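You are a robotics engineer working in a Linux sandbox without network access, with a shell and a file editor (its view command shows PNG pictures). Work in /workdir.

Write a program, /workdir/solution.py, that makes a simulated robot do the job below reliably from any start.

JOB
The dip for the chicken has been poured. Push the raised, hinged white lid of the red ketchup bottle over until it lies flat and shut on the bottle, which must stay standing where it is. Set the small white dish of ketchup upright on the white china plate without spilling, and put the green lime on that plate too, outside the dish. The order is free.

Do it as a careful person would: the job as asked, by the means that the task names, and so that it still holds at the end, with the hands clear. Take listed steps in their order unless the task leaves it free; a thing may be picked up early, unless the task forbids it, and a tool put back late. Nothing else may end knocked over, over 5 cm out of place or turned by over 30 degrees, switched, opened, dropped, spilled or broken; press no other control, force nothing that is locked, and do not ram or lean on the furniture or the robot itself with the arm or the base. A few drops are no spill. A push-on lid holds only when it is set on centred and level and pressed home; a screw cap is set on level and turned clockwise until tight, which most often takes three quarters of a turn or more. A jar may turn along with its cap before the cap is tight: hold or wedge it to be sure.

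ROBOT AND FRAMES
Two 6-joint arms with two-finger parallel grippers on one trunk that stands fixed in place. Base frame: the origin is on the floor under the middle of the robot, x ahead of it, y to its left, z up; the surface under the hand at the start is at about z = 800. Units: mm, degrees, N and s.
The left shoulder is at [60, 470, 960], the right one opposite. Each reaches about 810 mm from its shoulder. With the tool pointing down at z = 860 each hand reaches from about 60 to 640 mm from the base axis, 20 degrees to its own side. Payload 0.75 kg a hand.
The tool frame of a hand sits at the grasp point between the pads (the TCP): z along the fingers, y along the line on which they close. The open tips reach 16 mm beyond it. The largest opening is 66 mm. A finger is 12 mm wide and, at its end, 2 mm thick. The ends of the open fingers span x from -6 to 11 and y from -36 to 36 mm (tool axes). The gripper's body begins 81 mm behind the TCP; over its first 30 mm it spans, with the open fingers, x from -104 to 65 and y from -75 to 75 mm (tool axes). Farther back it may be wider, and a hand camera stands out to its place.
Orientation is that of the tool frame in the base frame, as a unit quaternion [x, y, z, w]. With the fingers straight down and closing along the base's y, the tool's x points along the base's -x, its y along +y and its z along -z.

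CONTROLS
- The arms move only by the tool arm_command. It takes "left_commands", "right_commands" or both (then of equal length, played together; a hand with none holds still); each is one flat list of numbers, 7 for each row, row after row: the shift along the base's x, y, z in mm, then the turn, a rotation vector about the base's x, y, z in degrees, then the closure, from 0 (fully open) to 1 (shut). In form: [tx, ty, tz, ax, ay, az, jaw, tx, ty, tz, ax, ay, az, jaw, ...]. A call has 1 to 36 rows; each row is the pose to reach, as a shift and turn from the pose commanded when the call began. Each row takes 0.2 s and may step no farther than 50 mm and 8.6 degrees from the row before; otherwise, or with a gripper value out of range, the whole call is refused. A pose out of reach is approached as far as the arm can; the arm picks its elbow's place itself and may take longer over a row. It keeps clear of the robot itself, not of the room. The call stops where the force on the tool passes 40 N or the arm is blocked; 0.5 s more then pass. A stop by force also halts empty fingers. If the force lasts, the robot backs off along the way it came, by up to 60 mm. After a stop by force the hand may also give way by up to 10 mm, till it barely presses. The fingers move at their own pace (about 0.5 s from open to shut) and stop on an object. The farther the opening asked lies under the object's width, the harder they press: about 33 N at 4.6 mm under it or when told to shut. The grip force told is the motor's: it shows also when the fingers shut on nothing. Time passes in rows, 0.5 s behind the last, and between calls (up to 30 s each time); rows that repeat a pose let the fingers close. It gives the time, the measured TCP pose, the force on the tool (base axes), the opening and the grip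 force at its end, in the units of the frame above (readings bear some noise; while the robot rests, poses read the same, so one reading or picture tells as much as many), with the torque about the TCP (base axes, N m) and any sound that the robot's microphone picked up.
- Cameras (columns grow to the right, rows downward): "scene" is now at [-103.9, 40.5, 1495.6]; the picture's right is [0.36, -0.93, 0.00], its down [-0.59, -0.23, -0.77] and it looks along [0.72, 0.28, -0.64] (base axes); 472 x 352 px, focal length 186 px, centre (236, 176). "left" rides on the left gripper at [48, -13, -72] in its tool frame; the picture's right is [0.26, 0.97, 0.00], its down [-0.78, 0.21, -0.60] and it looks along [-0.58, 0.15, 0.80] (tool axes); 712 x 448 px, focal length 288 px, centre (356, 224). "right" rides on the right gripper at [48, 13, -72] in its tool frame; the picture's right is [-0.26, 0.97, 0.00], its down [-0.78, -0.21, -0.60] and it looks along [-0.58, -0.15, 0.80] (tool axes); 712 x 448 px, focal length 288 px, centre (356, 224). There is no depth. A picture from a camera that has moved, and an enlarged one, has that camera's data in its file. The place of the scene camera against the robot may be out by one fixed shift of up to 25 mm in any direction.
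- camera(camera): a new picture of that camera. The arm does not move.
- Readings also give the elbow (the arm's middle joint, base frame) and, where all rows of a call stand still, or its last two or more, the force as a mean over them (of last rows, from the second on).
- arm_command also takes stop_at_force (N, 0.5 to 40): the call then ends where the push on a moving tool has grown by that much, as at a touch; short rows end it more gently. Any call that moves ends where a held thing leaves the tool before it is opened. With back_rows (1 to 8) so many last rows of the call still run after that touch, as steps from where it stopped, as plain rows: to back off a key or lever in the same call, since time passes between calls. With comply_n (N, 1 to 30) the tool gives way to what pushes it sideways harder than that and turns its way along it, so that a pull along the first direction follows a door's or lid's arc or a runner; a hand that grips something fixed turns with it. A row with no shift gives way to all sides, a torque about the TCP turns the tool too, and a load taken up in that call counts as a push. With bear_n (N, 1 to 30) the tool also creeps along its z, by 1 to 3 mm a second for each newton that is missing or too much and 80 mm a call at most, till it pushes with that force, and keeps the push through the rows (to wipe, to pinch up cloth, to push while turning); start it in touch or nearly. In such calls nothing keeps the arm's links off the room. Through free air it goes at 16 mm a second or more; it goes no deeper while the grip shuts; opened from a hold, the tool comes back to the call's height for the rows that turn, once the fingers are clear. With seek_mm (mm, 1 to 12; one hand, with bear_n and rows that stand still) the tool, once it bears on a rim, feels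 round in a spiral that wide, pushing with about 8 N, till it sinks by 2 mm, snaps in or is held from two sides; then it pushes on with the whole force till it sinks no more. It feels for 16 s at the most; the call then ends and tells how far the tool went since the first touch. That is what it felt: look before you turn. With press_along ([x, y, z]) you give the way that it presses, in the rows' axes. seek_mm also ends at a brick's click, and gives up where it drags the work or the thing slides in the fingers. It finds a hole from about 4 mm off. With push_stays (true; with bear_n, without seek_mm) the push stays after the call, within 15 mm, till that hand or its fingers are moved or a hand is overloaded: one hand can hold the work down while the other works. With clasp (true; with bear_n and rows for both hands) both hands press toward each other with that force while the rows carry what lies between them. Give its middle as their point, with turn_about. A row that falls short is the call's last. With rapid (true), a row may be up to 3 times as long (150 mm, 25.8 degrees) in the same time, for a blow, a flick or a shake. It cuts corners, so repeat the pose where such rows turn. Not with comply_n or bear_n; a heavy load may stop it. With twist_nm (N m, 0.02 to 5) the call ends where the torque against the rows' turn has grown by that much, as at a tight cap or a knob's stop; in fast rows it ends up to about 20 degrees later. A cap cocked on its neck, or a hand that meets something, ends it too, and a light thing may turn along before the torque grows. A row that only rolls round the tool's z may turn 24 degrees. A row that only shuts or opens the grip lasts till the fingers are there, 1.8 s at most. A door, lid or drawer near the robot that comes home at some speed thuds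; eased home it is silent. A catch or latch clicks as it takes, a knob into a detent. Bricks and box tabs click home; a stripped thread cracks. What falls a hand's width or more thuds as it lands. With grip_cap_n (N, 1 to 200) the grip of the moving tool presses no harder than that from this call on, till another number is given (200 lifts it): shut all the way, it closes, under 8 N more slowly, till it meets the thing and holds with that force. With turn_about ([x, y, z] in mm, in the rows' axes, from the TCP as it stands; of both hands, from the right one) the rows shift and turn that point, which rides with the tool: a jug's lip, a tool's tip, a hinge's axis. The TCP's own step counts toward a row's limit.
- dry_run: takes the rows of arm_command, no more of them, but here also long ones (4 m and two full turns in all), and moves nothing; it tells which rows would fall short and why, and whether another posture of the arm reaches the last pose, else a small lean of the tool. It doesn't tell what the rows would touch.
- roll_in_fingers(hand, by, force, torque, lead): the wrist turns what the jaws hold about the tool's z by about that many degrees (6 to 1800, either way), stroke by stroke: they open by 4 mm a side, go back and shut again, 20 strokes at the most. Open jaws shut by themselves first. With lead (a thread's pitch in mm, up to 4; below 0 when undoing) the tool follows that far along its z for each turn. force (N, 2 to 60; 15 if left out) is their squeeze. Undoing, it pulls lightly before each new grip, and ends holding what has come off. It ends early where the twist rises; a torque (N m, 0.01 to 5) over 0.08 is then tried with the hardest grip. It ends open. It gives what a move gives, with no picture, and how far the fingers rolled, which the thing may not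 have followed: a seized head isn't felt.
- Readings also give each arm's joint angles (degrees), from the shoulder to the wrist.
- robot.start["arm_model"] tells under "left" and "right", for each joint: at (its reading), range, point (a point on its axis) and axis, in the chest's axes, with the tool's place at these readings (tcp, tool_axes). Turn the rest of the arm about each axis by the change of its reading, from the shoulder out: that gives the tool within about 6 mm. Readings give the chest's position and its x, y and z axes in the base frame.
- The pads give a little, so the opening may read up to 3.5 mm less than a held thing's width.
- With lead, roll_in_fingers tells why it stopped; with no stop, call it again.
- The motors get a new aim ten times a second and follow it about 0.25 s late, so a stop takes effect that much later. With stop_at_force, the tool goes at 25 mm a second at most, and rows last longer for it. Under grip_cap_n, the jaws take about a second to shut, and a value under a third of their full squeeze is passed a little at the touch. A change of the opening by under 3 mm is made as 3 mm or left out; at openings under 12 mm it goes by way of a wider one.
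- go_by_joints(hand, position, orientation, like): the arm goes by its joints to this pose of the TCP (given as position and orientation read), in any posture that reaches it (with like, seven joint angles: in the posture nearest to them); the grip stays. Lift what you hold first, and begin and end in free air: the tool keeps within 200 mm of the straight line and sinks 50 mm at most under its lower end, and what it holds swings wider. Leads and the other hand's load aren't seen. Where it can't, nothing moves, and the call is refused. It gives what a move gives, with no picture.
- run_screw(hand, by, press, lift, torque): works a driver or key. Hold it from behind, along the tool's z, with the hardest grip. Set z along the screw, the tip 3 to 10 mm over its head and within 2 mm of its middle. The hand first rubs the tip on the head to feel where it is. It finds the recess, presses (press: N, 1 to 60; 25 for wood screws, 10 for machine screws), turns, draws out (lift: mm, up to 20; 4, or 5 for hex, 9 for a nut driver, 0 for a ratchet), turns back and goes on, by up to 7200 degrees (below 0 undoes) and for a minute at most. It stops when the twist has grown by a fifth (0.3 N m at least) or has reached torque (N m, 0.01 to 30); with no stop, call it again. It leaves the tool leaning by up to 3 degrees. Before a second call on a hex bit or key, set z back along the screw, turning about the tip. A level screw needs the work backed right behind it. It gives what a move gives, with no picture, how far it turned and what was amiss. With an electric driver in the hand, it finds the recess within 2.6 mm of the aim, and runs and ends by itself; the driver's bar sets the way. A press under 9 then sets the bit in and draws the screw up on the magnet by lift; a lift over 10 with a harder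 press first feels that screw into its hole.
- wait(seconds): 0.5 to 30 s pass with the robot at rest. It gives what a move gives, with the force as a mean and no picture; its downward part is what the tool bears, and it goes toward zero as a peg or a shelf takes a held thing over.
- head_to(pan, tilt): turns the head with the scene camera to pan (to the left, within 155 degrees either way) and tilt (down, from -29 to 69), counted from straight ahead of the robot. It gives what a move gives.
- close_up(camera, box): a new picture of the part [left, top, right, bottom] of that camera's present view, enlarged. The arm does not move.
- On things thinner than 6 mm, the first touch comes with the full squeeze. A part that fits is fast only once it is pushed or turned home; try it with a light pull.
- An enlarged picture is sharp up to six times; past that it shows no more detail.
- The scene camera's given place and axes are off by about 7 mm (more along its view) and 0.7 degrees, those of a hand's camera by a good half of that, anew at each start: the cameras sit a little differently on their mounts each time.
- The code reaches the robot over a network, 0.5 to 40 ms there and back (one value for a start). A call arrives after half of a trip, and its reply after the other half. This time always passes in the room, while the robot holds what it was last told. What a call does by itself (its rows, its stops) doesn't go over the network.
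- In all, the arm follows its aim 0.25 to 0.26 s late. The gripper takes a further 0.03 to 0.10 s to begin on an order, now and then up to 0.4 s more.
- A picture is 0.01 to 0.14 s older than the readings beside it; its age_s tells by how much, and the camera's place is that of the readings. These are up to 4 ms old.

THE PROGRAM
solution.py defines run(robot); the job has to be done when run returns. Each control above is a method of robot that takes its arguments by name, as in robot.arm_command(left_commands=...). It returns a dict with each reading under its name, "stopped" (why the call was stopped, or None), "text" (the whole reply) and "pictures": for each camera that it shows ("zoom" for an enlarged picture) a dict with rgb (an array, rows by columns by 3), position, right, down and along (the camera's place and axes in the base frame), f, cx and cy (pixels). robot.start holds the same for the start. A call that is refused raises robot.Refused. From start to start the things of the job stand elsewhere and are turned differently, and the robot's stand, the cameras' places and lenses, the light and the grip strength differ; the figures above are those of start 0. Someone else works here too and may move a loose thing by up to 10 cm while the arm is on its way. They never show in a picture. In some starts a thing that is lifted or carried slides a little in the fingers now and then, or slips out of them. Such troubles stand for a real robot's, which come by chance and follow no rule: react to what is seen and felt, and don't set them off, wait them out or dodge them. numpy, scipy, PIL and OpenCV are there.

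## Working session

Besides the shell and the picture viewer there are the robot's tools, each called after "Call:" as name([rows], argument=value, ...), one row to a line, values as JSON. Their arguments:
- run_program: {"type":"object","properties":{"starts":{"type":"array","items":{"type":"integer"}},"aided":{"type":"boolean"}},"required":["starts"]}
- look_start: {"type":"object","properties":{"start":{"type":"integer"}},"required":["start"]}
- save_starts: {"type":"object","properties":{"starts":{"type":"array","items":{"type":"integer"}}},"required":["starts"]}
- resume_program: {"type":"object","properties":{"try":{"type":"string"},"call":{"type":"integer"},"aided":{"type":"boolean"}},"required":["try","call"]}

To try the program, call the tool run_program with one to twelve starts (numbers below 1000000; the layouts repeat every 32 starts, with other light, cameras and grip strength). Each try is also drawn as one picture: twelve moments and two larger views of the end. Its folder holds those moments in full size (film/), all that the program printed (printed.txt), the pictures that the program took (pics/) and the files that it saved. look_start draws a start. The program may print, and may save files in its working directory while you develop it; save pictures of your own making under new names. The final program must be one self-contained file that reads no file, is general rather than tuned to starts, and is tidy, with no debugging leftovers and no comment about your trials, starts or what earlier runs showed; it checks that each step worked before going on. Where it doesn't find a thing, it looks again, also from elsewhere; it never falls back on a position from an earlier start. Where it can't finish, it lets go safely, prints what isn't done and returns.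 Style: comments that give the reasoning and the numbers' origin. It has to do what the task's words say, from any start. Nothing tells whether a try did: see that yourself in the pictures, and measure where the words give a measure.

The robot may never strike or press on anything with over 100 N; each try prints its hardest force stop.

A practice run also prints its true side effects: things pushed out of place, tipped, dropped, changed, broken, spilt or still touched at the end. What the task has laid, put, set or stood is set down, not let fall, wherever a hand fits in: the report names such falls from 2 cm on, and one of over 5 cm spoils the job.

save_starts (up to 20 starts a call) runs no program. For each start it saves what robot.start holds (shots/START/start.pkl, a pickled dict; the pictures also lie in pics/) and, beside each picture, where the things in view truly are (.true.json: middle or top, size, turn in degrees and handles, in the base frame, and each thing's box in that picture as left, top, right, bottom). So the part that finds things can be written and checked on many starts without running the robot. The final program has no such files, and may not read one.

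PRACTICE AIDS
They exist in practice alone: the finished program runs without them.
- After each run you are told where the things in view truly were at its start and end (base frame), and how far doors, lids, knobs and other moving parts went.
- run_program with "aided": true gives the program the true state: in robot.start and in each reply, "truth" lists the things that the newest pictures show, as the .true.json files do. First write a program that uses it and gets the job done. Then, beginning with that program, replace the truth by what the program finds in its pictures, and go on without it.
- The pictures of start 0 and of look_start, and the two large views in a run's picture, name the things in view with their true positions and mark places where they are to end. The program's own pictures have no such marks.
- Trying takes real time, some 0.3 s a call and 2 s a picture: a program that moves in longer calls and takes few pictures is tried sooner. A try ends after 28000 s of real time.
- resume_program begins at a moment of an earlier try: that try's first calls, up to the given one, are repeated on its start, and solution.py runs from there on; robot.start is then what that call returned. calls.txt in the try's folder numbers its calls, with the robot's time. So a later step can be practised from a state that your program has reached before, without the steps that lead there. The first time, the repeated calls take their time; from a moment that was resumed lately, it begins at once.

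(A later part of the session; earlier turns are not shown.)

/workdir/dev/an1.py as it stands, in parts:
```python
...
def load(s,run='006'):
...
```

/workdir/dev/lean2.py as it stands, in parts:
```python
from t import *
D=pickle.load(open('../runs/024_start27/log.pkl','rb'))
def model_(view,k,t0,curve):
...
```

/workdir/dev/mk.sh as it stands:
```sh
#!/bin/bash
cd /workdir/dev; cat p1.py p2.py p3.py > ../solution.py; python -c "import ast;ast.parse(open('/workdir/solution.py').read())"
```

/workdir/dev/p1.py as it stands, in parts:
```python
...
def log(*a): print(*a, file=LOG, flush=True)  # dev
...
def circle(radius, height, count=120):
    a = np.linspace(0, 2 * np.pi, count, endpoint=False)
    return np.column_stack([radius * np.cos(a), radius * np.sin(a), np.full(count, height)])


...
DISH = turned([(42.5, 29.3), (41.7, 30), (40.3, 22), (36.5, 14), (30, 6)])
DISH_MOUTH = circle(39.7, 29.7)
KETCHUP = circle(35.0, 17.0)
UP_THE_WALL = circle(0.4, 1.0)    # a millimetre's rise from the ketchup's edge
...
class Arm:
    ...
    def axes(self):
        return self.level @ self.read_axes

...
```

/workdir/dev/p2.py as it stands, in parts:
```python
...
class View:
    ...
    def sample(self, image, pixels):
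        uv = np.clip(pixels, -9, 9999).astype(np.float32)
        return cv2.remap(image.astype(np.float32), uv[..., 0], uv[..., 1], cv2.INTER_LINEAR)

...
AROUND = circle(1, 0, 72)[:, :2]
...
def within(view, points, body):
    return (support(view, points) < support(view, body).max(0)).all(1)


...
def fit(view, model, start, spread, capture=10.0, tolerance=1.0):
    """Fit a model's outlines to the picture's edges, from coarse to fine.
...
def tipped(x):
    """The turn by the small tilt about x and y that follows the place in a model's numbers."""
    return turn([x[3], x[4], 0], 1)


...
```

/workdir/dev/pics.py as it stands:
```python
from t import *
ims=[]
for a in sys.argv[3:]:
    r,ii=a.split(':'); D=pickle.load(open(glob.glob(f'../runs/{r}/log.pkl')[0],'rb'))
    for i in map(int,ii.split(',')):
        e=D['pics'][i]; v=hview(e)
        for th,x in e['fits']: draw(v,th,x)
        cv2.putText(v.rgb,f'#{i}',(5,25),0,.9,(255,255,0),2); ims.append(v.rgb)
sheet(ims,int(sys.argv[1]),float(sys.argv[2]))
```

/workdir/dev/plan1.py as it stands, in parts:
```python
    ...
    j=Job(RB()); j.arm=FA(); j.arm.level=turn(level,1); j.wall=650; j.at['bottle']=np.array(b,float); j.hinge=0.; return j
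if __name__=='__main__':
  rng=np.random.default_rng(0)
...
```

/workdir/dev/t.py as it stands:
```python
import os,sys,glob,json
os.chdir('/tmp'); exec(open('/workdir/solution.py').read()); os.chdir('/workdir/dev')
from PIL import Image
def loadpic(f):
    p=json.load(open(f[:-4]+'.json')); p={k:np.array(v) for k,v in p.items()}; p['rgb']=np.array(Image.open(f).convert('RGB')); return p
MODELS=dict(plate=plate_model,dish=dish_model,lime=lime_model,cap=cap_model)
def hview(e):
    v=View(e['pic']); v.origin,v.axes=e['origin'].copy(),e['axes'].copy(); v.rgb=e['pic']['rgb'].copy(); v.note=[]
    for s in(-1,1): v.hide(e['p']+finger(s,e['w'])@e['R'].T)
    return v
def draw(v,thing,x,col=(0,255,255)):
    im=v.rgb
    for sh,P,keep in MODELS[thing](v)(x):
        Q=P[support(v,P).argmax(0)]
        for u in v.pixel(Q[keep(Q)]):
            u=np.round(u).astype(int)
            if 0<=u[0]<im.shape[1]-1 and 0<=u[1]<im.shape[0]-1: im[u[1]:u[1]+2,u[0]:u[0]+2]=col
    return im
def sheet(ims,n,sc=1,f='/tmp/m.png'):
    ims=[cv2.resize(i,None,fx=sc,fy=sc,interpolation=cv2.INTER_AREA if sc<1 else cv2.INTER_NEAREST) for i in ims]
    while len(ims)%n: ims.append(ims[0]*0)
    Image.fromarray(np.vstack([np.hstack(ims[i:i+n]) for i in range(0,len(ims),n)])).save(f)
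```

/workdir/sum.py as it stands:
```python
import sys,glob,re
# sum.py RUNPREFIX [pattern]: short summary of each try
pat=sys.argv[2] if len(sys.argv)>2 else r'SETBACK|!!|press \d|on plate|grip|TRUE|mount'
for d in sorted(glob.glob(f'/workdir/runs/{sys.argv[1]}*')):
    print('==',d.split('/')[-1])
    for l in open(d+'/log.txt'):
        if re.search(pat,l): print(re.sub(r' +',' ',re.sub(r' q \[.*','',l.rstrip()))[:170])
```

Call:
run_program(starts=[27,51,14,9,3])

```text
start 27: the program ran to its end; ended at 619 s after 422 calls; force stops 0; side effects: lime on the floor; picture: runs/025_start27/film.png
truly, at the start (base frame, mm): tomato ketchup bottle flip lid middle [481.0, -82.0, 1014.0], turned to 110.0 degrees (shut 0.0, open 150.0); dip dish middle [533.0, 314.0, 815.0], turned -139.0 degrees; serving plate middle [475.0, 104.0, 812.0], turned 93.0 degrees; lime middle [324.0, 197.0, 823.0], turned 171.0 degrees; middle burner knob middle [617.0, -630.0, 858.0], turned to -0.0 degrees (shut 0.0, open 170.0); fried drumstick middle [665.0, -562.0, 936.0], turned -90.0 degrees; tomato ketchup bottle middle [450.0, -82.0, 898.0], turned -90.0 degrees
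truly, at the end (base frame, mm): tomato ketchup bottle flip lid middle [450.0, -82.0, 1000.0], turned to -0.0 degrees (shut 0.0, open 150.0); dip dish middle [506.0, 220.0, 825.0], turned -146.0 degrees; serving plate middle [473.0, 104.0, 812.0], turned 91.0 degrees; garlic bulb middle [590.0, 413.0, 826.0], turned -90.0 degrees; middle burner knob middle [617.0, -630.0, 858.0], turned to -0.0 degrees (shut 0.0, open 170.0); fried drumstick middle [665.0, -562.0, 936.0], turned -90.0 degrees; onion middle [640.0, 488.0, 839.0], turned -90.0 degrees
truly, parts that move: tomato ketchup bottle flip lid turns from 0 (shut) to 150 (open) degrees: 110 at the start, -0 to 110 on the way, -0 at the end; middle burner knob turns from 0 (shut) to 170 (open) degrees: -0 at the start, -0 to -0 on the way, -0 at the end; top left unit drawer slides from 0 (shut) to 595 (open) mm: 0 at the start, 0 to 0 on the way, 0 at the end; left burner knob turns from 0 (shut) to 170 (open) degrees: -0 at the start, -0 to -0 on the way, -0 at the end; second left unit drawer slides from 0 (shut) to 595 (open) mm: 0 at the start, 0 to 0 on the way, 0 at the end
serve: the dish has slipped out of the fingers
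serve: the arm cannot reach to carry the dish
serve: the arm cannot reach to carry the dish
serve: the arm cannot reach to carry the dish
serve: the arm cannot reach to carry the dish
serve: the arm cannot reach to carry the dish
serve: the arm cannot reach to carry the dish
serve: the arm cannot reach to carry the dish
serve: the arm cannot reach to carry the dish
serve: the arm cannot reach to carry the dish
carry: the arm cannot reach to carry the dish
put_back: a pose is out of reach
serve: the lime has slipped out of the fingers
serve: could not find the lime
serve: could not find the lime
serve: could not find the lime
serve: could not find the lime
serve: could not find the lime
serve: could not find the lime
serve: could not find the lime
serve: could not find the lime
serve: could not find the lime
serve: the dish is not where it was
serve: the dish is not where it was
serve: the dish is not where it was
serve: the dish is not where it was
serve: the dish is not where it was
serve: the dish is not where it was
serve: the dish is not where it was
serve: the dish is not where it was
serve: the dish is not where it was
serve: the dish is not where it was
serve: could not find the lime
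serve: could not find the lime
serve: could not find the lime
serve: could not find the lime
serve: could not find the lime
serve: could not find the lime
serve: could not find the lime
serve: could not find the lime
serve: could not find the lime
serve: could not find the lime
Not done: the dish is not on the plate
Not done: the lime is not on the plate

start 51: the program ran to its end; ended at 204 s after 124 calls; force stops 0; side effects: none; picture: runs/025_start51/film.png
truly, at the start (base frame, mm): tomato ketchup bottle flip lid middle [481.0, -121.0, 1014.0], turned to 110.0 degrees (shut 0.0, open 150.0); dip dish middle [392.0, 326.0, 815.0], turned -142.0 degrees; serving plate middle [441.0, 45.0, 812.0], turned 93.0 degrees; lime middle [413.0, 214.0, 823.0], turned 137.0 degrees; tomato ketchup bottle middle [450.0, -121.0, 898.0], turned -90.0 degrees
truly, at the end (base frame, mm): tomato ketchup bottle flip lid middle [450.0, -121.0, 1000.0], turned to -0.0 degrees (shut 0.0, open 150.0); dip dish middle [467.0, 40.0, 821.0], turned -117.0 degrees; serving plate middle [441.0, 45.0, 812.0], turned 92.0 degrees; lime middle [398.0, 54.0, 834.0], turned -26.0 degrees; garlic bulb middle [590.0, 374.0, 826.0], turned -90.0 degrees; onion middle [640.0, 449.0, 839.0], turned -90.0 degrees; skimmer middle [674.0, -355.0, 1054.0], turned 136.0 degrees
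truly, parts that move: tomato ketchup bottle flip lid turns from 0 (shut) to 150 (open) degrees: 110 at the start, -0 to 110 on the way, -0 at the end; top left unit drawer slides from 0 (shut) to 595 (open) mm: 0 at the start, 0 to 0 on the way, 0 at the end; left burner knob turns from 0 (shut) to 170 (open) degrees: -0 at the start, -0 to -0 on the way, -0 at the end; second left unit drawer slides from 0 (shut) to 595 (open) mm: 0 at the start, 0 to 0 on the way, 0 at the end
serve: the dish has slipped out of the fingers
serve: the lime has slipped out of the fingers

start 14: the program ran to its end; ended at 189 s after 119 calls; force stops 0; side effects: none; picture: runs/025_start14/film.png
truly, at the start (base frame, mm): tomato ketchup bottle flip lid middle [431.0, 51.0, 1014.0], turned to 110.0 degrees (shut 0.0, open 150.0); dip dish middle [396.0, 424.0, 815.0], turned -179.0 degrees; serving plate middle [411.0, 226.0, 812.0], turned 83.0 degrees; lime middle [274.0, 467.0, 823.0], turned -158.0 degrees; fried drumstick middle [615.0, -512.0, 936.0], turned -90.0 degrees; fried thigh middle [644.0, -445.0, 943.0], turned -90.0 degrees; skimmer middle [624.0, -255.0, 1054.0], turned 136.0 degrees; middle burner knob middle [567.0, -580.0, 858.0], turned to -0.0 degrees (shut 0.0, open 170.0); mesh colander middle [659.0, -502.0, 945.0], turned -90.0 degrees; left burner knob middle [575.0, -350.0, 858.0], turned to -0.0 degrees (shut 0.0, open 170.0); fried thigh middle [665.0, -561.0, 938.0], turned -90.0 degrees; fried drumstick middle [681.0, -503.0, 938.0], turned -90.0 degrees; garlic bulb middle [540.0, 546.0, 826.0], turned -90.0 degrees; long fried chicken piece middle [715.0, -336.0, 1072.0], turned -90.0 degrees; small fried chicken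 piece middle [692.0, -427.0, 944.0], turned -89.0 degrees
truly, at the end (base frame, mm): tomato ketchup bottle flip lid middle [400.0, 51.0, 1000.0], turned to -0.0 degrees (shut 0.0, open 150.0); dip dish middle [438.0, 224.0, 821.0], turned -91.0 degrees; serving plate middle [411.0, 226.0, 812.0], turned 83.0 degrees; lime middle [368.0, 227.0, 831.0], turned -179.0 degrees; fried drumstick middle [615.0, -512.0, 936.0], turned -90.0 degrees; garlic bulb middle [540.0, 546.0, 826.0], turned -90.0 degrees; fried thigh middle [644.0, -445.0, 943.0], turned -90.0 degrees; skimmer middle [624.0, -255.0, 1054.0], turned 136.0 degrees; middle burner knob middle [567.0, -580.0, 858.0], turned to -0.0 degrees (shut 0.0, open 170.0); tomato ketchup bottle middle [400.0, 51.0, 898.0], turned -90.0 degrees; mesh colander middle [659.0, -502.0, 945.0], turned -90.0 degrees; left burner knob middle [575.0, -350.0, 858.0], turned to -0.0 degrees (shut 0.0, open 170.0); fried thigh middle [665.0, -561.0, 938.0], turned -90.0 degrees; fried drumstick middle [681.0, -503.0, 938.0], turned -90.0 degrees; long fried chicken piece middle [715.0, -336.0, 1072.0], turned -90.0 degrees; small fried chicken piece middle [692.0, -427.0, 944.0], turned -89.0 degrees
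truly, parts that move: tomato ketchup bottle flip lid turns from 0 (shut) to 150 (open) degrees: 110 at the start, -0 to 110 on the way, -0 at the end; middle burner knob turns from 0 (shut) to 170 (open) degrees: -0 at the start, -0 to -0 on the way, -0 at the end; left burner knob turns from 0 (shut) to 170 (open) degrees: -0 at the start, -0 to -0 on the way, -0 at the end; top left unit drawer slides from 0 (shut) to 595 (open) mm: 0 at the start, 0 to 0 on the way, 0 at the end; second left unit drawer slides from 0 (shut) to 595 (open) mm: 0 at the start, 0 to 0 on the way, 0 at the end
serve: the arm was stopped: stopped in row 5 (left hand): the held thing left the tool; the commanded pose is now the measured one
serve: the dish has slipped out of the fingers
serve: the lime has slipped out of the fingers

start 9: the program ran to its end; ended at 314 s after 164 calls; force stops 0; side effects: none; picture: runs/025_start9/film.png
truly, at the start (base frame, mm): tomato ketchup bottle flip lid middle [381.0, -15.0, 1014.0], turned to 110.0 degrees (shut 0.0, open 150.0); dip dish middle [331.0, 357.0, 815.0], turned 68.0 degrees; serving plate middle [284.0, 164.0, 812.0], turned -104.0 degrees; lime middle [233.0, 375.0, 823.0], turned -173.0 degrees; fried drumstick middle [565.0, -512.0, 936.0], turned -90.0 degrees; fried thigh middle [594.0, -445.0, 943.0], turned -90.0 degrees; skimmer middle [574.0, -255.0, 1054.0], turned 136.0 degrees; mesh colander middle [609.0, -502.0, 945.0], turned -90.0 degrees; middle burner knob middle [517.0, -580.0, 858.0], turned to -0.0 degrees (shut 0.0, open 170.0); left burner knob middle [525.0, -350.0, 858.0], turned to -0.0 degrees (shut 0.0, open 170.0); fried thigh middle [615.0, -561.0, 938.0], turned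 -90.0 degrees; long fried chicken piece middle [665.0, -336.0, 1072.0], turned -90.0 degrees; fried drumstick middle [631.0, -503.0, 938.0], turned -90.0 degrees; small fried chicken piece middle [642.0, -427.0, 944.0], turned -89.0 degrees; tomato ketchup bottle middle [350.0, -15.0, 898.0], turned -90.0 degrees; garlic bulb middle [490.0, 480.0, 826.0], turned -90.0 degrees
truly, at the end (base frame, mm): tomato ketchup bottle flip lid middle [350.0, -15.0, 1000.0], turned to -0.0 degrees (shut 0.0, open 150.0); dip dish middle [305.0, 170.0, 821.0], turned 34.0 degrees; serving plate middle [284.0, 164.0, 812.0], turned -104.0 degrees; lime middle [248.0, 139.0, 831.0], turned 114.0 degrees; fried drumstick middle [565.0, -512.0, 936.0], turned -90.0 degrees; garlic bulb middle [490.0, 480.0, 826.0], turned -90.0 degrees; fried thigh middle [594.0, -445.0, 943.0], turned -90.0 degrees; skimmer middle [574.0, -255.0, 1054.0], turned 136.0 degrees; mesh colander middle [609.0, -502.0, 945.0], turned -90.0 degrees; middle burner knob middle [517.0, -580.0, 858.0], turned to -0.0 degrees (shut 0.0, open 170.0); left burner knob middle [525.0, -350.0, 858.0], turned to -0.0 degrees (shut 0.0, open 170.0); fried thigh middle [615.0, -561.0, 938.0], turned -90.0 degrees; long fried chicken piece middle [665.0, -336.0, 1072.0], turned -90.0 degrees; onion middle [540.0, 555.0, 839.0], turned -90.0 degrees; fried drumstick middle [631.0, -503.0, 938.0], turned -90.0 degrees; small fried chicken piece middle [642.0, -427.0, 944.0], turned -89.0 degrees
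truly, parts that move: tomato ketchup bottle flip lid turns from 0 (shut) to 150 (open) degrees: 110 at the start, -0 to 110 on the way, -0 at the end; middle burner knob turns from 0 (shut) to 170 (open) degrees: -0 at the start, -0 to -0 on the way, -0 at the end; left burner knob turns from 0 (shut) to 170 (open) degrees: -0 at the start, -0 to -0 on the way, -0 at the end
serve: the dish has slipped out of the fingers
serve: the dish is not well on the plate
serve: could not get a good look at the dish
serve: could not get a good look at the dish
serve: the lime has slipped out of the fingers

start 3: the program ran to its end; ended at 184 s after 112 calls; force stops 0; side effects: none; picture: runs/025_start3/film.png
truly, at the start (base frame, mm): tomato ketchup bottle flip lid middle [431.0, 49.0, 1014.0], turned to 110.0 degrees (shut 0.0, open 150.0); dip dish middle [444.0, 403.0, 815.0], turned -30.0 degrees; serving plate middle [429.0, 209.0, 812.0], turned -177.0 degrees; lime middle [263.0, 376.0, 823.0], turned 100.0 degrees; fried drumstick middle [615.0, -512.0, 936.0], turned -90.0 degrees; fried thigh middle [644.0, -445.0, 943.0], turned -90.0 degrees; skimmer middle [624.0, -255.0, 1054.0], turned 136.0 degrees; middle burner knob middle [567.0, -580.0, 858.0], turned to -0.0 degrees (shut 0.0, open 170.0); mesh colander middle [659.0, -502.0, 945.0], turned -90.0 degrees; tomato ketchup bottle middle [400.0, 49.0, 898.0], turned -90.0 degrees; left burner knob middle [575.0, -350.0, 858.0], turned to -0.0 degrees (shut 0.0, open 170.0); fried thigh middle [665.0, -561.0, 938.0], turned -90.0 degrees; fried drumstick middle [681.0, -503.0, 938.0], turned -90.0 degrees; long fried chicken piece middle [715.0, -336.0, 1072.0], turned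 -90.0 degrees; small fried chicken piece middle [692.0, -427.0, 944.0], turned -89.0 degrees
truly, at the end (base frame, mm): tomato ketchup bottle flip lid middle [400.0, 49.0, 1000.0], turned to -0.0 degrees (shut 0.0, open 150.0); dip dish middle [450.0, 196.0, 821.0], turned -35.0 degrees; serving plate middle [429.0, 208.0, 812.0], turned -177.0 degrees; lime middle [386.0, 219.0, 836.0], turned 159.0 degrees; fried drumstick middle [615.0, -512.0, 936.0], turned -90.0 degrees; garlic bulb middle [540.0, 544.0, 826.0], turned -90.0 degrees; fried thigh middle [644.0, -445.0, 943.0], turned -90.0 degrees; skimmer middle [624.0, -255.0, 1054.0], turned 136.0 degrees; middle burner knob middle [567.0, -580.0, 858.0], turned to -0.0 degrees (shut 0.0, open 170.0); tomato ketchup bottle middle [400.0, 49.0, 898.0], turned -90.0 degrees; mesh colander middle [659.0, -502.0, 945.0], turned -90.0 degrees; left burner knob middle [575.0, -350.0, 858.0], turned to -0.0 degrees (shut 0.0, open 170.0); fried thigh middle [665.0, -561.0, 938.0], turned -90.0 degrees; fried drumstick middle [681.0, -503.0, 938.0], turned -90.0 degrees; long fried chicken piece middle [715.0, -336.0, 1072.0], turned -90.0 degrees; small fried chicken piece middle [692.0, -427.0, 944.0], turned -89.0 degrees
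truly, parts that move: tomato ketchup bottle flip lid turns from 0 (shut) to 150 (open) degrees: 110 at the start, -0 to 110 on the way, -0 at the end; middle burner knob turns from 0 (shut) to 170 (open) degrees: -0 at the start, -0 to -0 on the way, -0 at the end; left burner knob turns from 0 (shut) to 170 (open) degrees: -0 at the start, -0 to -0 on the way, -0 at the end; top left unit drawer slides from 0 (shut) to 595 (open) mm: 0 at the start, 0 to 0 on the way, 0 at the end; second left unit drawer slides from 0 (shut) to 595 (open) mm: 0 at the start, 0 to 0 on the way, 0 at the end
serve: the dish has slipped out of the fingers
serve: the lime has slipped out of the fingers
```

```bash
cd /workdir; python sum.py 025 'INJECT|SETBACK|FAILED|on plate|see dish' | cut -c1-90
```

```text
== 025_start14
see dish #11 [397.8 421. 800.5 -2.6 0.4] 144 144
see dish #12 [398.9 424.5 799.4 0. -0.4] 106 106
see dish #13 [398.4 424.4 799.8 0.1 0.1] 104 104
INJECT drop dish 107.73609547828038
see dish #14 [396.2 424. 811.1 0. -0.1] 83 84
SETBACK serve the arm was stopped: stopped in row 5 (left hand): the held thing left the t
SETBACK serve the dish has slipped out of the fingers
see dish #16 [383.2 429.1 800.6 -0.6 0.2] 144 144
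see dish #17 [383.8 430.7 801.2 -0.7 0.2] 111 111
see dish #18 [383.6 431.5 801.2 -0. -0.2] 103 103
see dish #19 [383.8 430.3 811.4 0.5 1.2] 88 89
see dish #20 [436.5 224.4 840.2 1. 0.4] 79 88
see dish #21 [438.4 227.3 824.1 -0.6 0. ] 89 91
see dish #22 [437.4 226.4 806.2 -0.6 -0.3] 85 90
see dish #23 [437.3 223.3 805.3 0. -0.1] 142 142
dish on plate [23.9 -1.3 4.6] [-0.1 -0. 57.3]
see dish #24 [436.9 223.3 805.5 0.1 0.1] 141 141
dish on plate [23.7 -1.1 5. ] [ 0.1 -0.1 57.3]
INJECT drop lime 107.85780262980539
SETBACK serve the lime has slipped out of the fingers
see dish #28 [436.5 223.6 805.1 0.1 -0.1] 142 142
see lime #28 [332.3 371.6 801.2 -67.7] 20 20 searched FAILED
dish on plate [23.9 -1. 4.6] [-0.1 -0.1 57.3]
see dish #36 [440.1 223.4 805.8 -0.1 0.3] 142 142
lime on plate [-43.2 0.2 10. ] 70.11510025054926
dish on plate [26.9 -1.2 5. ] [ 0.3 0.1 57.3]
== 025_start27
see dish #11 [536.4 312.4 800.2 -1.3 -0.2] 139 139
see dish #12 [536.6 315.1 800.8 0.2 0.2] 109 119
see dish #13 [536.7 314.9 800.6 0.1 0. ] 103 115
INJECT drop dish 110.44802081244782
see dish #14 [535.3 320.3 809. 0.2 -0.7] 70 81
SETBACK serve the dish has slipped out of the fingers
see dish #15 [506.3 210.8 813.8 -34.9 5.1] 93 123 searched
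see dish #16 [503.5 209.6 819.7 -35. 2.7] 96 144 searched
see dish #17 [502.5 210.3 816.5 -33.8 7. ] 77 117 searched
see dish #18 [502.1 210.5 815.4 -33.8 8.6] 79 114 searched
see dish #19 [500.9 213.1 831. -33.7 8.1] 64 87 searched
SETBACK serve the arm cannot reach to carry the dish
see dish #20 [501.1 213. 831.4 -33.6 7.9] 64 87 searched
SETBACK serve the arm cannot reach to carry the dish
see dish #21 [501.1 213. 831.8 -33.6 7.9] 65 87 searched
SETBACK serve the arm cannot reach to carry the dish
see dish #22 [501.4 213. 832.2 -33.6 7.8] 65 87 searched
SETBACK serve the arm cannot reach to carry the dish
see dish #23 [501.5 213. 832.6 -33.6 7.7] 65 86 searched
SETBACK serve the arm cannot reach to carry the dish
see dish #24 [501.7 213. 833. -33.6 7.6] 64 85 searched
SETBACK serve the arm cannot reach to carry the dish
see dish #25 [502.3 212.7 833.3 -33.6 7.5] 64 85 searched
SETBACK serve the arm cannot reach to carry the dish
see dish #26 [502.5 212.8 833.7 -33.5 7.4] 64 85 searched
SETBACK serve the arm cannot reach to carry the dish
see dish #27 [502.1 212.8 833.7 -33.6 7.5] 64 85 searched
SETBACK serve the arm cannot reach to carry the dish
see dish #28 [501.9 212.5 833.9 -33.7 7.7] 62 83 searched
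SETBACK carry the arm cannot reach to carry the dish
see dish #29 [502.2 212.6 834.2 -33.7 7.6] 62 82 searched
SETBACK put_back a pose is out of reach
see dish #30 [506.8 210. 813.9 -34.3 10.4] 84 119 searched
INJECT drop lime 101.86819599849835
SETBACK serve the lime has slipped out of the fingers
see dish #34 [506.5 209.5 814.3 -34.2 10.4] 81 120 searched
see lime #34 [ 122.3 -110.7 800.8 167.9] 0 0 searched FAILED
see lime #35 [ 122.3 -110.7 800.8 167.9] 0 0 searched FAILED
SETBACK serve could not find the lime
see dish #36 [506.9 209.7 814.1 -34.2 10.4] 81 119 searched
see lime #36 [ 122.3 -110.7 800.8 167.9] 0 0 searched FAILED
see lime #37 [ 122.3 -110.7 800.8 167.9] 0 0 searched FAILED
SETBACK serve could not find the lime
see dish #38 [506.6 209.8 814.3 -34.2 10.3] 81 118 searched
see lime #38 [ 122.3 -110.7 800.8 167.9] 0 0 searched FAILED
see lime #39 [ 122.3 -110.7 800.8 167.9] 0 0 searched FAILED
SETBACK serve could not find the lime
see dish #40 [506.9 209.7 814.4 -34.2 10.3] 83 118 searched
see lime #40 [ 122.3 -110.7 800.8 167.9] 0 0 searched FAILED
see lime #41 [ 122.3 -110.7 800.8 167.9] 0 0 searched FAILED
SETBACK serve could not find the lime
see dish #42 [506.7 209.6 814.2 -34.2 10.3] 81 118 searched
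see lime #42 [ 122.3 -110.7 800.8 167.9] 0 0 searched FAILED
see lime #43 [ 122.3 -110.7 800.8 167.9] 0 0 searched FAILED
SETBACK serve could not find the lime
see dish #44 [507. 209.7 814.4 -34.3 10.3] 81 118 searched
see lime #44 [ 122.3 -110.7 800.8 167.9] 0 0 searched FAILED
see lime #45 [ 122.3 -110.7 800.8 167.9] 0 0 searched FAILED
SETBACK serve could not find the lime
see dish #46 [506.6 209.8 814.4 -34.2 10.3] 82 118 searched
see lime #46 [ 122.3 -110.7 800.8 167.9] 0 0 searched FAILED
see lime #47 [ 122.3 -110.7 800.8 167.9] 0 0 searched FAILED
SETBACK serve could not find the lime
see dish #48 [506.8 209.8 814.2 -34.2 10.3] 84 119 searched
see lime #48 [ 122.3 -110.7 800.8 167.9] 0 0 searched FAILED
see lime #49 [ 122.3 -110.7 800.8 167.9] 0 0 searched FAILED
SETBACK serve could not find the lime
see dish #50 [506.8 209.6 814.3 -34.2 10.4] 82 118 searched
see lime #50 [ 122.3 -110.7 800.8 167.9] 0 0 searched FAILED
see lime #51 [ 122.3 -110.7 800.8 167.9] 0 0 searched FAILED
SETBACK serve could not find the lime
see dish #52 [506.6 209.8 814.3 -34.2 10.3] 81 118 searched
see lime #52 [ 122.3 -110.7 800.8 167.9] 0 0 searched FAILED
see dish #53 [502.8 209.6 815.2 -36.6 11.6] 67 144 searched
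see dish #54 [503.8 208.7 814.3 -35.8 10.5] 45 121 searched FAILED
SETBACK serve the dish is not where it was
see dish #55 [506.8 209.5 814.4 -34.3 10.3] 80 118 searched
see lime #55 [ 122.3 -110.7 800.8 167.9] 0 0 searched FAILED
see dish #56 [502.9 209.5 815. -36.5 11.7] 67 144 searched
see dish #57 [503.4 209.8 815.3 -36. 11.2] 50 119 searched
see dish #58 [504.8 209.6 813.3 -35.4 9.9] 44 113 searched FAILED
SETBACK serve the dish is not where it was
see dish #59 [507. 210.1 814. -34.3 10.2] 82 119 searched
see lime #59 [ 122.3 -110.7 800.8 167.9] 0 0 searched FAILED
see dish #60 [503. 209.4 815.2 -36.8 11.4] 64 144 searched
see dish #61 [504.2 208.7 814.5 -35.7 10.2] 45 117 searched FAILED
SETBACK serve the dish is not where it was
see dish #62 [506.5 209.5 814.5 -34.2 10.4] 82 118 searched
see lime #62 [ 122.3 -110.7 800.8 167.9] 0 0 searched FAILED
see dish #63 [502.8 209.5 815. -36.5 11.8] 66 144 searched
see dish #64 [502.9 209.5 814.3 -34.9 11.8] 41 111 searched FAILED
SETBACK serve the dish is not where it was
see dish #65 [507. 209.7 814.4 -34.1 10.3] 81 118 searched
see lime #65 [ 122.3 -110.7 800.8 167.9] 0 0 searched FAILED
see dish #66 [502.9 209.5 814.9 -36.4 11.6] 66 144 searched
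see dish #67 [504.2 208.9 814. -35.9 10.3] 48 121 searched FAILED
SETBACK serve the dish is not where it was
see dish #68 [506.7 210.1 814.2 -34.3 10.3] 81 118 searched
see lime #68 [ 122.3 -110.7 800.8 167.9] 0 0 searched FAILED
see dish #69 [502.7 209.5 815.3 -36.5 11.7] 69 144 searched
see dish #70 [503.8 209.5 814.1 -35.6 10.6] 46 118 searched FAILED
SETBACK serve the dish is not where it was
see dish #71 [506.7 209.9 814.5 -34.2 10.4] 81 119 searched
see lime #71 [ 122.3 -110.7 800.8 167.9] 0 0 searched FAILED
see dish #72 [502.9 209.3 815.2 -36.4 11.6] 66 144 searched
see dish #73 [504. 209.1 814.4 -35.2 10.3] 45 114 searched FAILED
SETBACK serve the dish is not where it was
see dish #74 [506.9 209.9 814.8 -34.2 10.3] 83 119 searched
see lime #74 [ 122.3 -110.7 800.8 167.9] 0 0 searched FAILED
see dish #75 [503. 209.4 814.8 -37.1 11.6] 69 144 searched
see dish #76 [503.7 208.9 813.9 -35.6 10.4] 43 118 searched FAILED
SETBACK serve the dish is not where it was
see dish #77 [506.6 210. 814.3 -34.3 10.3] 87 119 searched
see lime #77 [ 122.3 -110.7 800.8 167.9] 0 0 searched FAILED
see dish #78 [502.8 209.4 815. -37.2 11.6] 68 144 searched
see dish #79 [504.2 208.8 814.5 -35.8 10.3] 43 117 searched FAILED
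SETBACK serve the dish is not where it was
see dish #80 [506.9 209.5 813.9 -34.2 10.3] 81 119 searched
see lime #80 [ 122.3 -110.7 800.8 167.9] 0 0 searched FAILED
see dish #81 [503. 209.4 815. -36.5 11.6] 63 144 searched
see dish #82 [504.2 209.2 814.4 -35.6 10.4] 48 117 searched
see dish #83 [505.3 209.7 813.3 -35.1 9.7] 42 110 searched FAILED
SETBACK serve the dish is not where it was
see dish #84 [506.5 209.7 814.7 -34.2 10.4] 85 119 searched
see lime #84 [ 122.3 -110.7 800.8 167.9] 0 0 searched FAILED
see lime #85 [ 122.3 -110.7 800.8 167.9] 0 0 searched FAILED
SETBACK serve could not find the lime
see dish #86 [506.7 209.7 814.2 -34.2 10.3] 81 119 searched
see lime #86 [ 122.3 -110.7 800.8 167.9] 0 0 searched FAILED
see lime #87 [ 122.3 -110.7 800.8 167.9] 0 0 searched FAILED
SETBACK serve could not find the lime
see dish #88 [506.5 209.7 814.3 -34.1 10.3] 81 118 searched
see lime #88 [ 122.3 -110.7 800.8 167.9] 0 0 searched FAILED
see lime #89 [ 122.3 -110.7 800.8 167.9] 0 0 searched FAILED
SETBACK serve could not find the lime
see dish #90 [506.3 209.3 814.4 -34.3 10.4] 82 119 searched
see lime #90 [ 122.3 -110.7 800.8 167.9] 0 0 searched FAILED
see lime #91 [ 122.3 -110.7 800.8 167.9] 0 0 searched FAILED
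SETBACK serve could not find the lime
see dish #92 [506.8 210. 814.1 -34.1 10.4] 81 120 searched
see lime #92 [ 122.3 -110.7 800.8 167.9] 0 0 searched FAILED
see lime #93 [ 122.3 -110.7 800.8 167.9] 0 0 searched FAILED
SETBACK serve could not find the lime
see dish #94 [506.6 209.6 814.4 -34.3 10.4] 80 118 searched
see lime #94 [ 122.3 -110.7 800.8 167.9] 0 0 searched FAILED
see lime #95 [ 122.3 -110.7 800.8 167.9] 0 0 searched FAILED
SETBACK serve could not find the lime
see dish #96 [506.8 209.4 814.4 -34.3 10.3] 80 119 searched
see lime #96 [ 122.3 -110.7 800.8 167.9] 0 0 searched FAILED
see lime #97 [ 122.3 -110.7 800.8 167.9] 0 0 searched FAILED
SETBACK serve could not find the lime
see dish #98 [506.6 209.4 814.4 -34.3 10.3] 83 119 searched
see lime #98 [ 122.3 -110.7 800.8 167.9] 0 0 searched FAILED
see lime #99 [ 122.3 -110.7 800.8 167.9] 0 0 searched FAILED
SETBACK serve could not find the lime
see dish #100 [506.8 209.5 814.1 -34.2 10.3] 83 119 searched
see lime #100 [ 122.3 -110.7 800.8 167.9] 0 0 searched FAILED
see lime #101 [ 122.3 -110.7 800.8 167.9] 0 0 searched FAILED
SETBACK serve could not find the lime
see dish #102 [506.8 209.7 814.4 -34.2 10.4] 82 119 searched
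see lime #102 [ 122.3 -110.7 800.8 167.9] 0 0 searched FAILED
see lime #103 [ 122.3 -110.7 800.8 167.9] 0 0 searched FAILED
SETBACK serve could not find the lime
== 025_start3
see dish #11 [444.4 405.2 798.9 -1.1 0.1] 144 144
see dish #12 [441.8 411.9 800.6 1. -0.5] 109 114
see dish #13 [442.2 411.8 799.8 0.2 -0.2] 98 110
INJECT drop dish 118.5492012482234
see dish #14 [439.2 411.7 812.6 -1. 1.3] 75 80
SETBACK serve the dish has slipped out of the fingers
see dish #15 [432.9 346.6 808.7 -10.7 3.9] 108 135
see dish #16 [449.7 334. 808.7 -14.4 4.4] 100 144 searched
see dish #17 [451.4 335. 809.7 -14.9 3.7] 58 97 searched
see dish #18 [451.8 335.8 809.2 -15. 3.2] 52 91 searched
see dish #19 [460.9 339.3 809.5 -9.3 -1.1] 51 83 searched
see dish #20 [451.8 208.5 840.1 -4.9 4.7] 24 73 searched FAILED
see dish #21 [455.2 206.9 832.9 -3.5 7.7] 24 71 searched FAILED
see dish #22 [453.6 208.4 811.3 -2.3 3.3] 27 75 searched FAILED
see dish #23 [452.2 213.3 800.9 5.1 -2.2] 115 144 searched
dish on plate [18.9 -5.7 -1.2] [-2.2 -5.1 57. ]
see dish #24 [452.2 213.8 801.3 5.5 -1.8] 111 142 searched
dish on plate [18.5 -5.5 -0.7] [-1.8 -5.5 57. ]
INJECT drop lime 116.90647447623115
SETBACK serve the lime has slipped out of the fingers
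see dish #28 [469.4 214.3 775.3 6.8 -11.5] 99 144 searched
see dish #35 [453.9 210. 808.2 1.4 2.9] 94 141 searched
lime on plate [-45.5 6.1 8.2] 67.57264315652655
dish on plate [20.4 -9.2 6.3] [ 2.9 -1.4 57.2]
== 025_start51
see dish #12 [393.5 322.7 799.5 -1.1 -0.9] 144 144
see dish #13 [391.6 325.8 799.9 0.5 0.3] 107 115
see dish #14 [392.3 325.1 799.9 0. 0.2] 101 113
INJECT drop dish 111.892460012653
see dish #15 [395.1 324.3 811.3 1.7 1.6] 69 77
SETBACK serve the dish has slipped out of the fingers
see dish #16 [423.6 146. 822.8 -9.8 -0.7] 86 96
see dish #17 [425.7 144.7 825. -10.3 -3.7] 140 144
see dish #18 [424.6 145.7 824.8 -9.7 -1.2] 83 102
see dish #19 [425.4 144.6 823.9 -12.1 -3.3] 72 93 searched
see dish #20 [428.4 149.2 844.4 -7.2 -6.7] 50 67 searched
see dish #21 [465.5 41.2 841.7 0.7 -0.4] 42 67 searched
see dish #22 [469.9 42.3 827.7 -0.4 -0.2] 43 68 searched
see dish #23 [471.5 44.5 817.7 -0.6 -0.4] 42 67 searched
see dish #24 [467.9 36. 806.3 0.9 -0.9] 134 141
dish on plate [24.5 -4. 3.7] [-0.9 -0.9 57.3]
see dish #25 [468.1 36.1 805.9 0.9 -1. ] 140 144
dish on plate [24.7 -4. 3.4] [-1. -0.9 57.3]
INJECT drop lime 112.1616135734415
SETBACK serve the lime has slipped out of the fingers
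see dish #29 [468.5 35.3 805.2 0.3 -0.9] 121 143
see lime #29 [ 153.3 -119.4 801.4 135.2] 0 0 searched FAILED
dish on plate [25. -4.7 2.6] [-0.9 -0.3 57.3]
see lime #30 [ 153.3 -119.4 801.4 135.2] 0 0 searched FAILED
see dish #37 [469.9 34.9 805.9 -0.5 0.4] 113 140 searched
lime on plate [-44.1 9.1 14.6] 72.2449679243127
dish on plate [26.7 -5.5 3.3] [ 0.4 0.5 57.3]
== 025_start9
see dish #11 [330.3 356.3 799.3 -0.8 1.5] 144 144
see dish #12 [330.4 357. 800.5 -0.4 0.3] 91 92
see dish #13 [331. 357.1 800.2 -0.3 0. ] 96 96
INJECT drop dish 115.62379261361947
see dish #14 [332.1 354.3 812. 0.1 0.4] 76 76
SETBACK serve the dish has slipped out of the fingers
see dish #15 [316.7 270.3 811.7 -33.9 9.2] 103 127
see dish #16 [303.5 277.6 812.8 -33.2 9.4] 100 144 searched
see dish #17 [304.3 279.5 812.5 -32.8 10.6] 61 114 searched
see dish #18 [297.7 283.9 795.9 -28.8 10.3] 58 110 searched
see dish #19 [297. 283. 810.8 -34. 3.5] 22 62 searched FAILED
see dish #20 [341.8 173.9 860. -5.1 -1.8] 20 55 searched FAILED
see dish #21 [328.8 196.1 831.8 -0.3 -0.3] 19 54 searched FAILED
see dish #22 [315.3 175.4 814.1 -12.1 -9. ] 41 70 searched
see dish #23 [334.3 166.1 784.1 8.8 -20.1] 85 144 searched
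SETBACK serve the dish is not well on the plate
see dish #24 [350. 177.3 763.2 29. -27.1] 84 137 searched
see dish #25 [320.2 183.6 803.6 35. -27.5] 40 121 searched FAILED
see dish #26 [332.4 189.5 809.8 25.8 -24.8] 25 97 searched FAILED
see dish #27 [282.2 166.5 834.9 26.6 -15.3] 45 133 searched FAILED
see dish #28 [334.3 189.7 803.5 26.3 -24.9] 27 105 searched FAILED
SETBACK serve could not get a good look at the dish
see dish #29 [342.4 175.9 767.9 25.3 -30.7] 83 139 searched
see dish #30 [314. 178.1 812.1 28.4 -37.3] 46 128 searched FAILED
see dish #31 [331.2 181. 802.4 20.5 -23. ] 45 144 searched FAILED
see dish #32 [332.7 181.4 800.8 20.2 -23. ] 46 144 searched FAILED
see dish #33 [330.3 180.7 803.2 20.3 -23. ] 47 144 searched FAILED
SETBACK serve could not get a good look at the dish
see dish #34 [304.7 169.4 812.1 4.2 -1.3] 85 144 searched
dish on plate [16.6 8.7 11.5] [-1.3 -4.2 57.1]
see dish #35 [305. 169.1 812.2 4. -1.4] 81 143 searched
dish on plate [16.6 8.7 11.7] [-1.4 -4. 57.1]
INJECT drop lime 120.14020936746243
SETBACK serve the lime has slipped out of the fingers
see dish #39 [305. 169.1 812.4 4.3 -1.5] 84 143 searched
dish on plate [16.6 8.8 11.5] [-1.5 -4.3 57.1]
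see dish #46 [308.9 170.8 812.6 4.8 -1.7] 77 136 searched
lime on plate [-39.7 -20.6 12.5] 67.5196193297745
dish on plate [20.2 10.6 11.9] [-1.7 -4.8 57.1]
```

```bash
cd /workdir/dev; ./mk.sh; python pics.py 3 0.72 ../runs/025_start9:18,20,22,23,25,34 ../runs/025_start3:20,23,28
```

```text
(no output)
```

View /tmp/m.png

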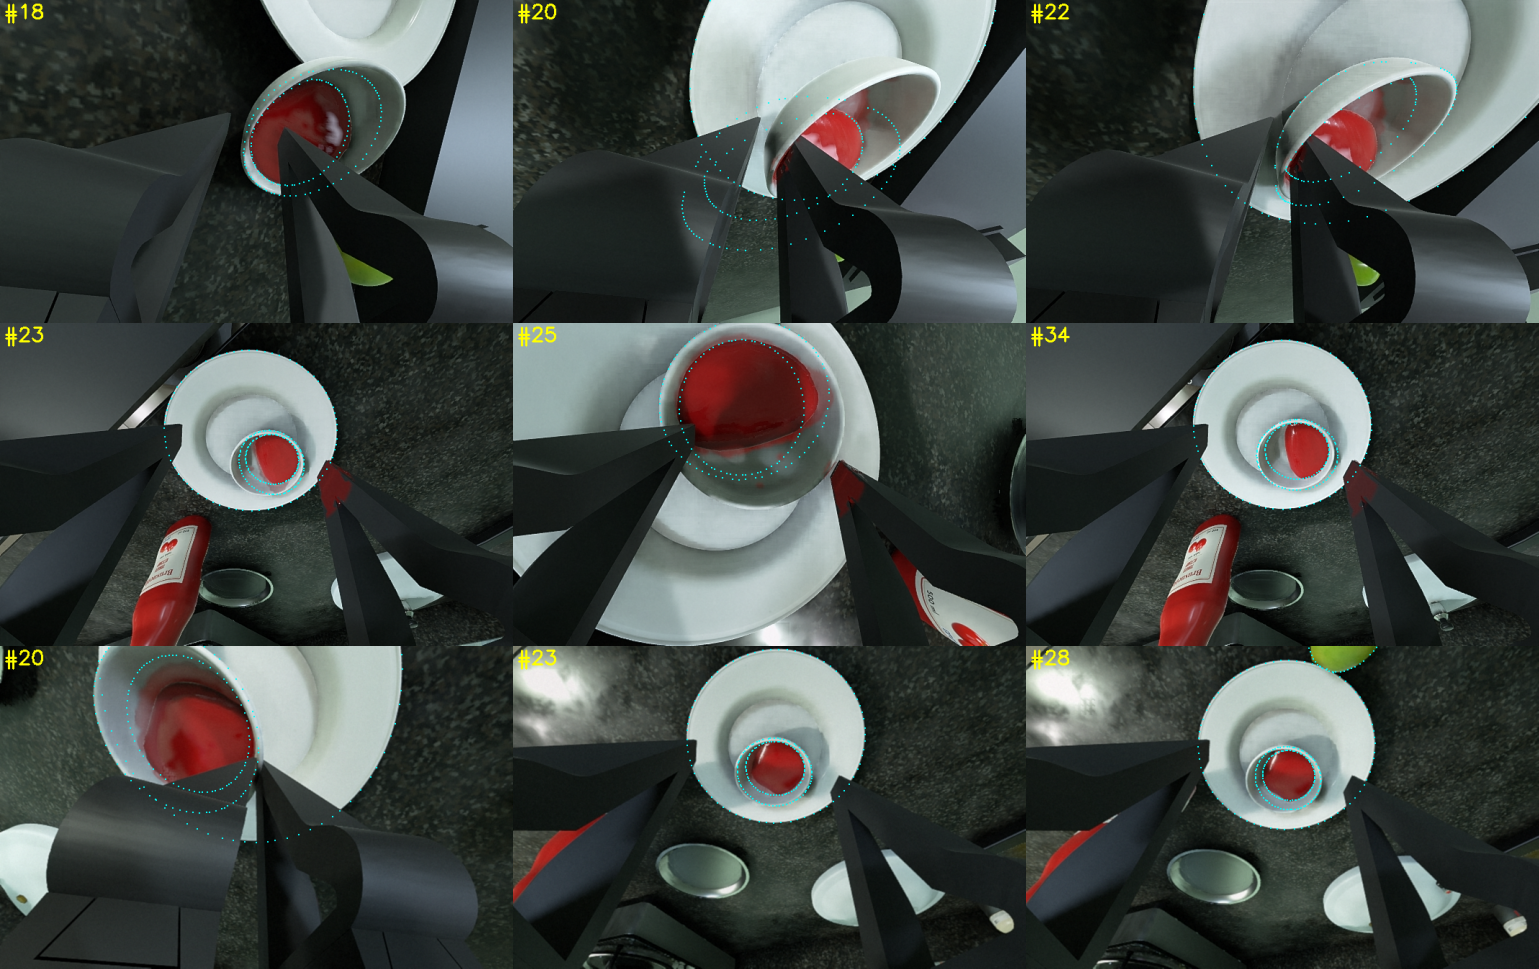

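```bash
cd /workdir/dev; grep -h 'choose the dish' ../runs/025_start9/log.txt ../runs/025_start27/log.txt | head -12 | tr '\n' ';'; cat > lean3.py <<'EOF'
from t import *
import t
def edges2(view, shade, pixels, reach):
    t = np.arange(-reach - 1, reach + 1.01, 0.5)
    line = pixels[:, None] + AROUND[:, None] * t[:, None]
    side = (AROUND[:, ::-1] * [1, -1])[:, None]
    value = sum(view.sample(view.shade["white" if shade=="china" else shade], line + k * side) for k in (-1, 0, 1)) / 3
    free = view.sample(view.free, line) > 0.99
    fall = (value[:, :-4] - value[:, 4:]) * (free[:, :-4] & free[:, 4:])
    if shade=="china":
        pale = view.sample(view.shade["red"], line)[:, :-4] < 15
        fall = np.maximum(fall, -fall * pale)
    k = np.clip(fall.argmax(1), 1, fall.shape[1] - 2)
    a, b, c = (fall[np.arange(len(k)), k + j] for j in (-1, 0, 1))
    return t[k + 2] + np.clip(0.25 * (a - c) / np.minimum(a - 2 * b + c, -1e-6), -0.5, 0.5), b
t.edges=edges2
def model_(view):
    def model(x):
        edge = KETCHUP + (KETCHUP[:, :2] @ np.radians(x[5:]))[:, None] * UP_THE_WALL
        body, ketchup, mouth = (x[:3] + part @ tipped(x).T for part in (DISH, edge, DISH_MOUTH))
        return [("china", body, all_show),("red", ketchup, lambda points: within(view, points, mouth)),("red", mouth, lambda points: within(view, points, ketchup))]
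    return model
MODELS['dish']=model_
def best(v,x0,spread):
    R=[fit(v,model_(v),x0,spread,tolerance=2.0)]
    m=lambda r:2*r[1]-r[2]
    if R[0][1]<0.8*R[0][2]:
        R+=[fit(v,model_(v),np.r_[p,x0[3:]],spread,tolerance=2.0) for p in [R[0].x[:3],*(x0[:3]+circle(20,0,6)@v.axes.T)]]
    return max(R,key=m)
if __name__=='__main__':
  ims=[]
  for run,i,x0,ts in (('025_start9',15,[312,276,800,0,0],5),('025_start9',16,[316,270,812,-34,9],1.5),('025_start9',18,[304,279,812,-33,10],1.5),
    ('025_start9',23,[315,170,806,0,0],5),('025_start9',25,[315,170,806,0,0],5),('025_start9',34,[315,170,806,0,0],5),
    ('025_start3',20,[452,208,840,0,0],1.5),('025_start3',23,[453,208,806,0,0],5),('025_start3',28,[453,208,806,0,0],5),
    ('024_start27',18,[509,211,813,-33,8],1.5),('025_start27',54,[503,209,815,-34,10],1.5),('024_start7',22,[503,203,824,0,0],1.5)):
    D=pickle.load(open(f'../runs/{run}/log.pkl','rb')); v=hview(D['pics'][i])
    r=best(v,np.r_[x0,0,0].astype(float),[30,30,30,ts,ts,10,10]); print(run,i,*r); ims.append(draw(v,'dish',r.x))
  sheet(ims,3,.66)
EOF
python lean3.py
```

```text
choose the dish 13 0.08;choose the dish 0 1.77;choose the dish 18 0.88;choose the dish 18 0.73;choose the dish 18 0.73;choose the dish 18 0.73;choose the dish 16 1.05;choose the dish 11 0.79;choose the dish 11 0.79;choose the dish 11 0.79;choose the dish 32 0.09;choose the dish 1 1.66;025_start9 15 [321.1 274.5 816.  -32.3   7.5   0.9  11.1] 119 126
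025_start9 16 [301.8 277.8 811.1 -36.3  13.2   3.2  11.5] 106 144
025_start9 18 [302.8 281.6 810.6 -35.7  10.   13.4  37.9] 66 103
025_start9 23 [316.5 162.5 798.7  -1.5   0.    6.6   9. ] 104 143
025_start9 25 [310.4 163.8 809.3  -6.1  -6.6   0.8  12.5] 66 122
025_start9 34 [310.9 163.1 798.3  -2.6  -2.3   5.1   9.7] 107 144
025_start3 20 [457.5 205.5 834.2  -2.4   2.2  -3.4   9.3] 27 74
025_start3 23 [450.3 210.5 801.1  -0.3   2.3   2.    4.9] 130 144
025_start3 28 [448.  212.2 805.7   2.7   2.7  -0.5   4.5] 114 144
024_start27 18 [508.1 207.6 814.  -35.4   6.4   5.4  13.7] 87 118
025_start27 54 [504.6 207.9 813.4 -38.7  10.1   5.   19.1] 70 119
024_start7 22 [510.7 191.  813.4   0.    2.3 -34.3   1.2] 38 58
```

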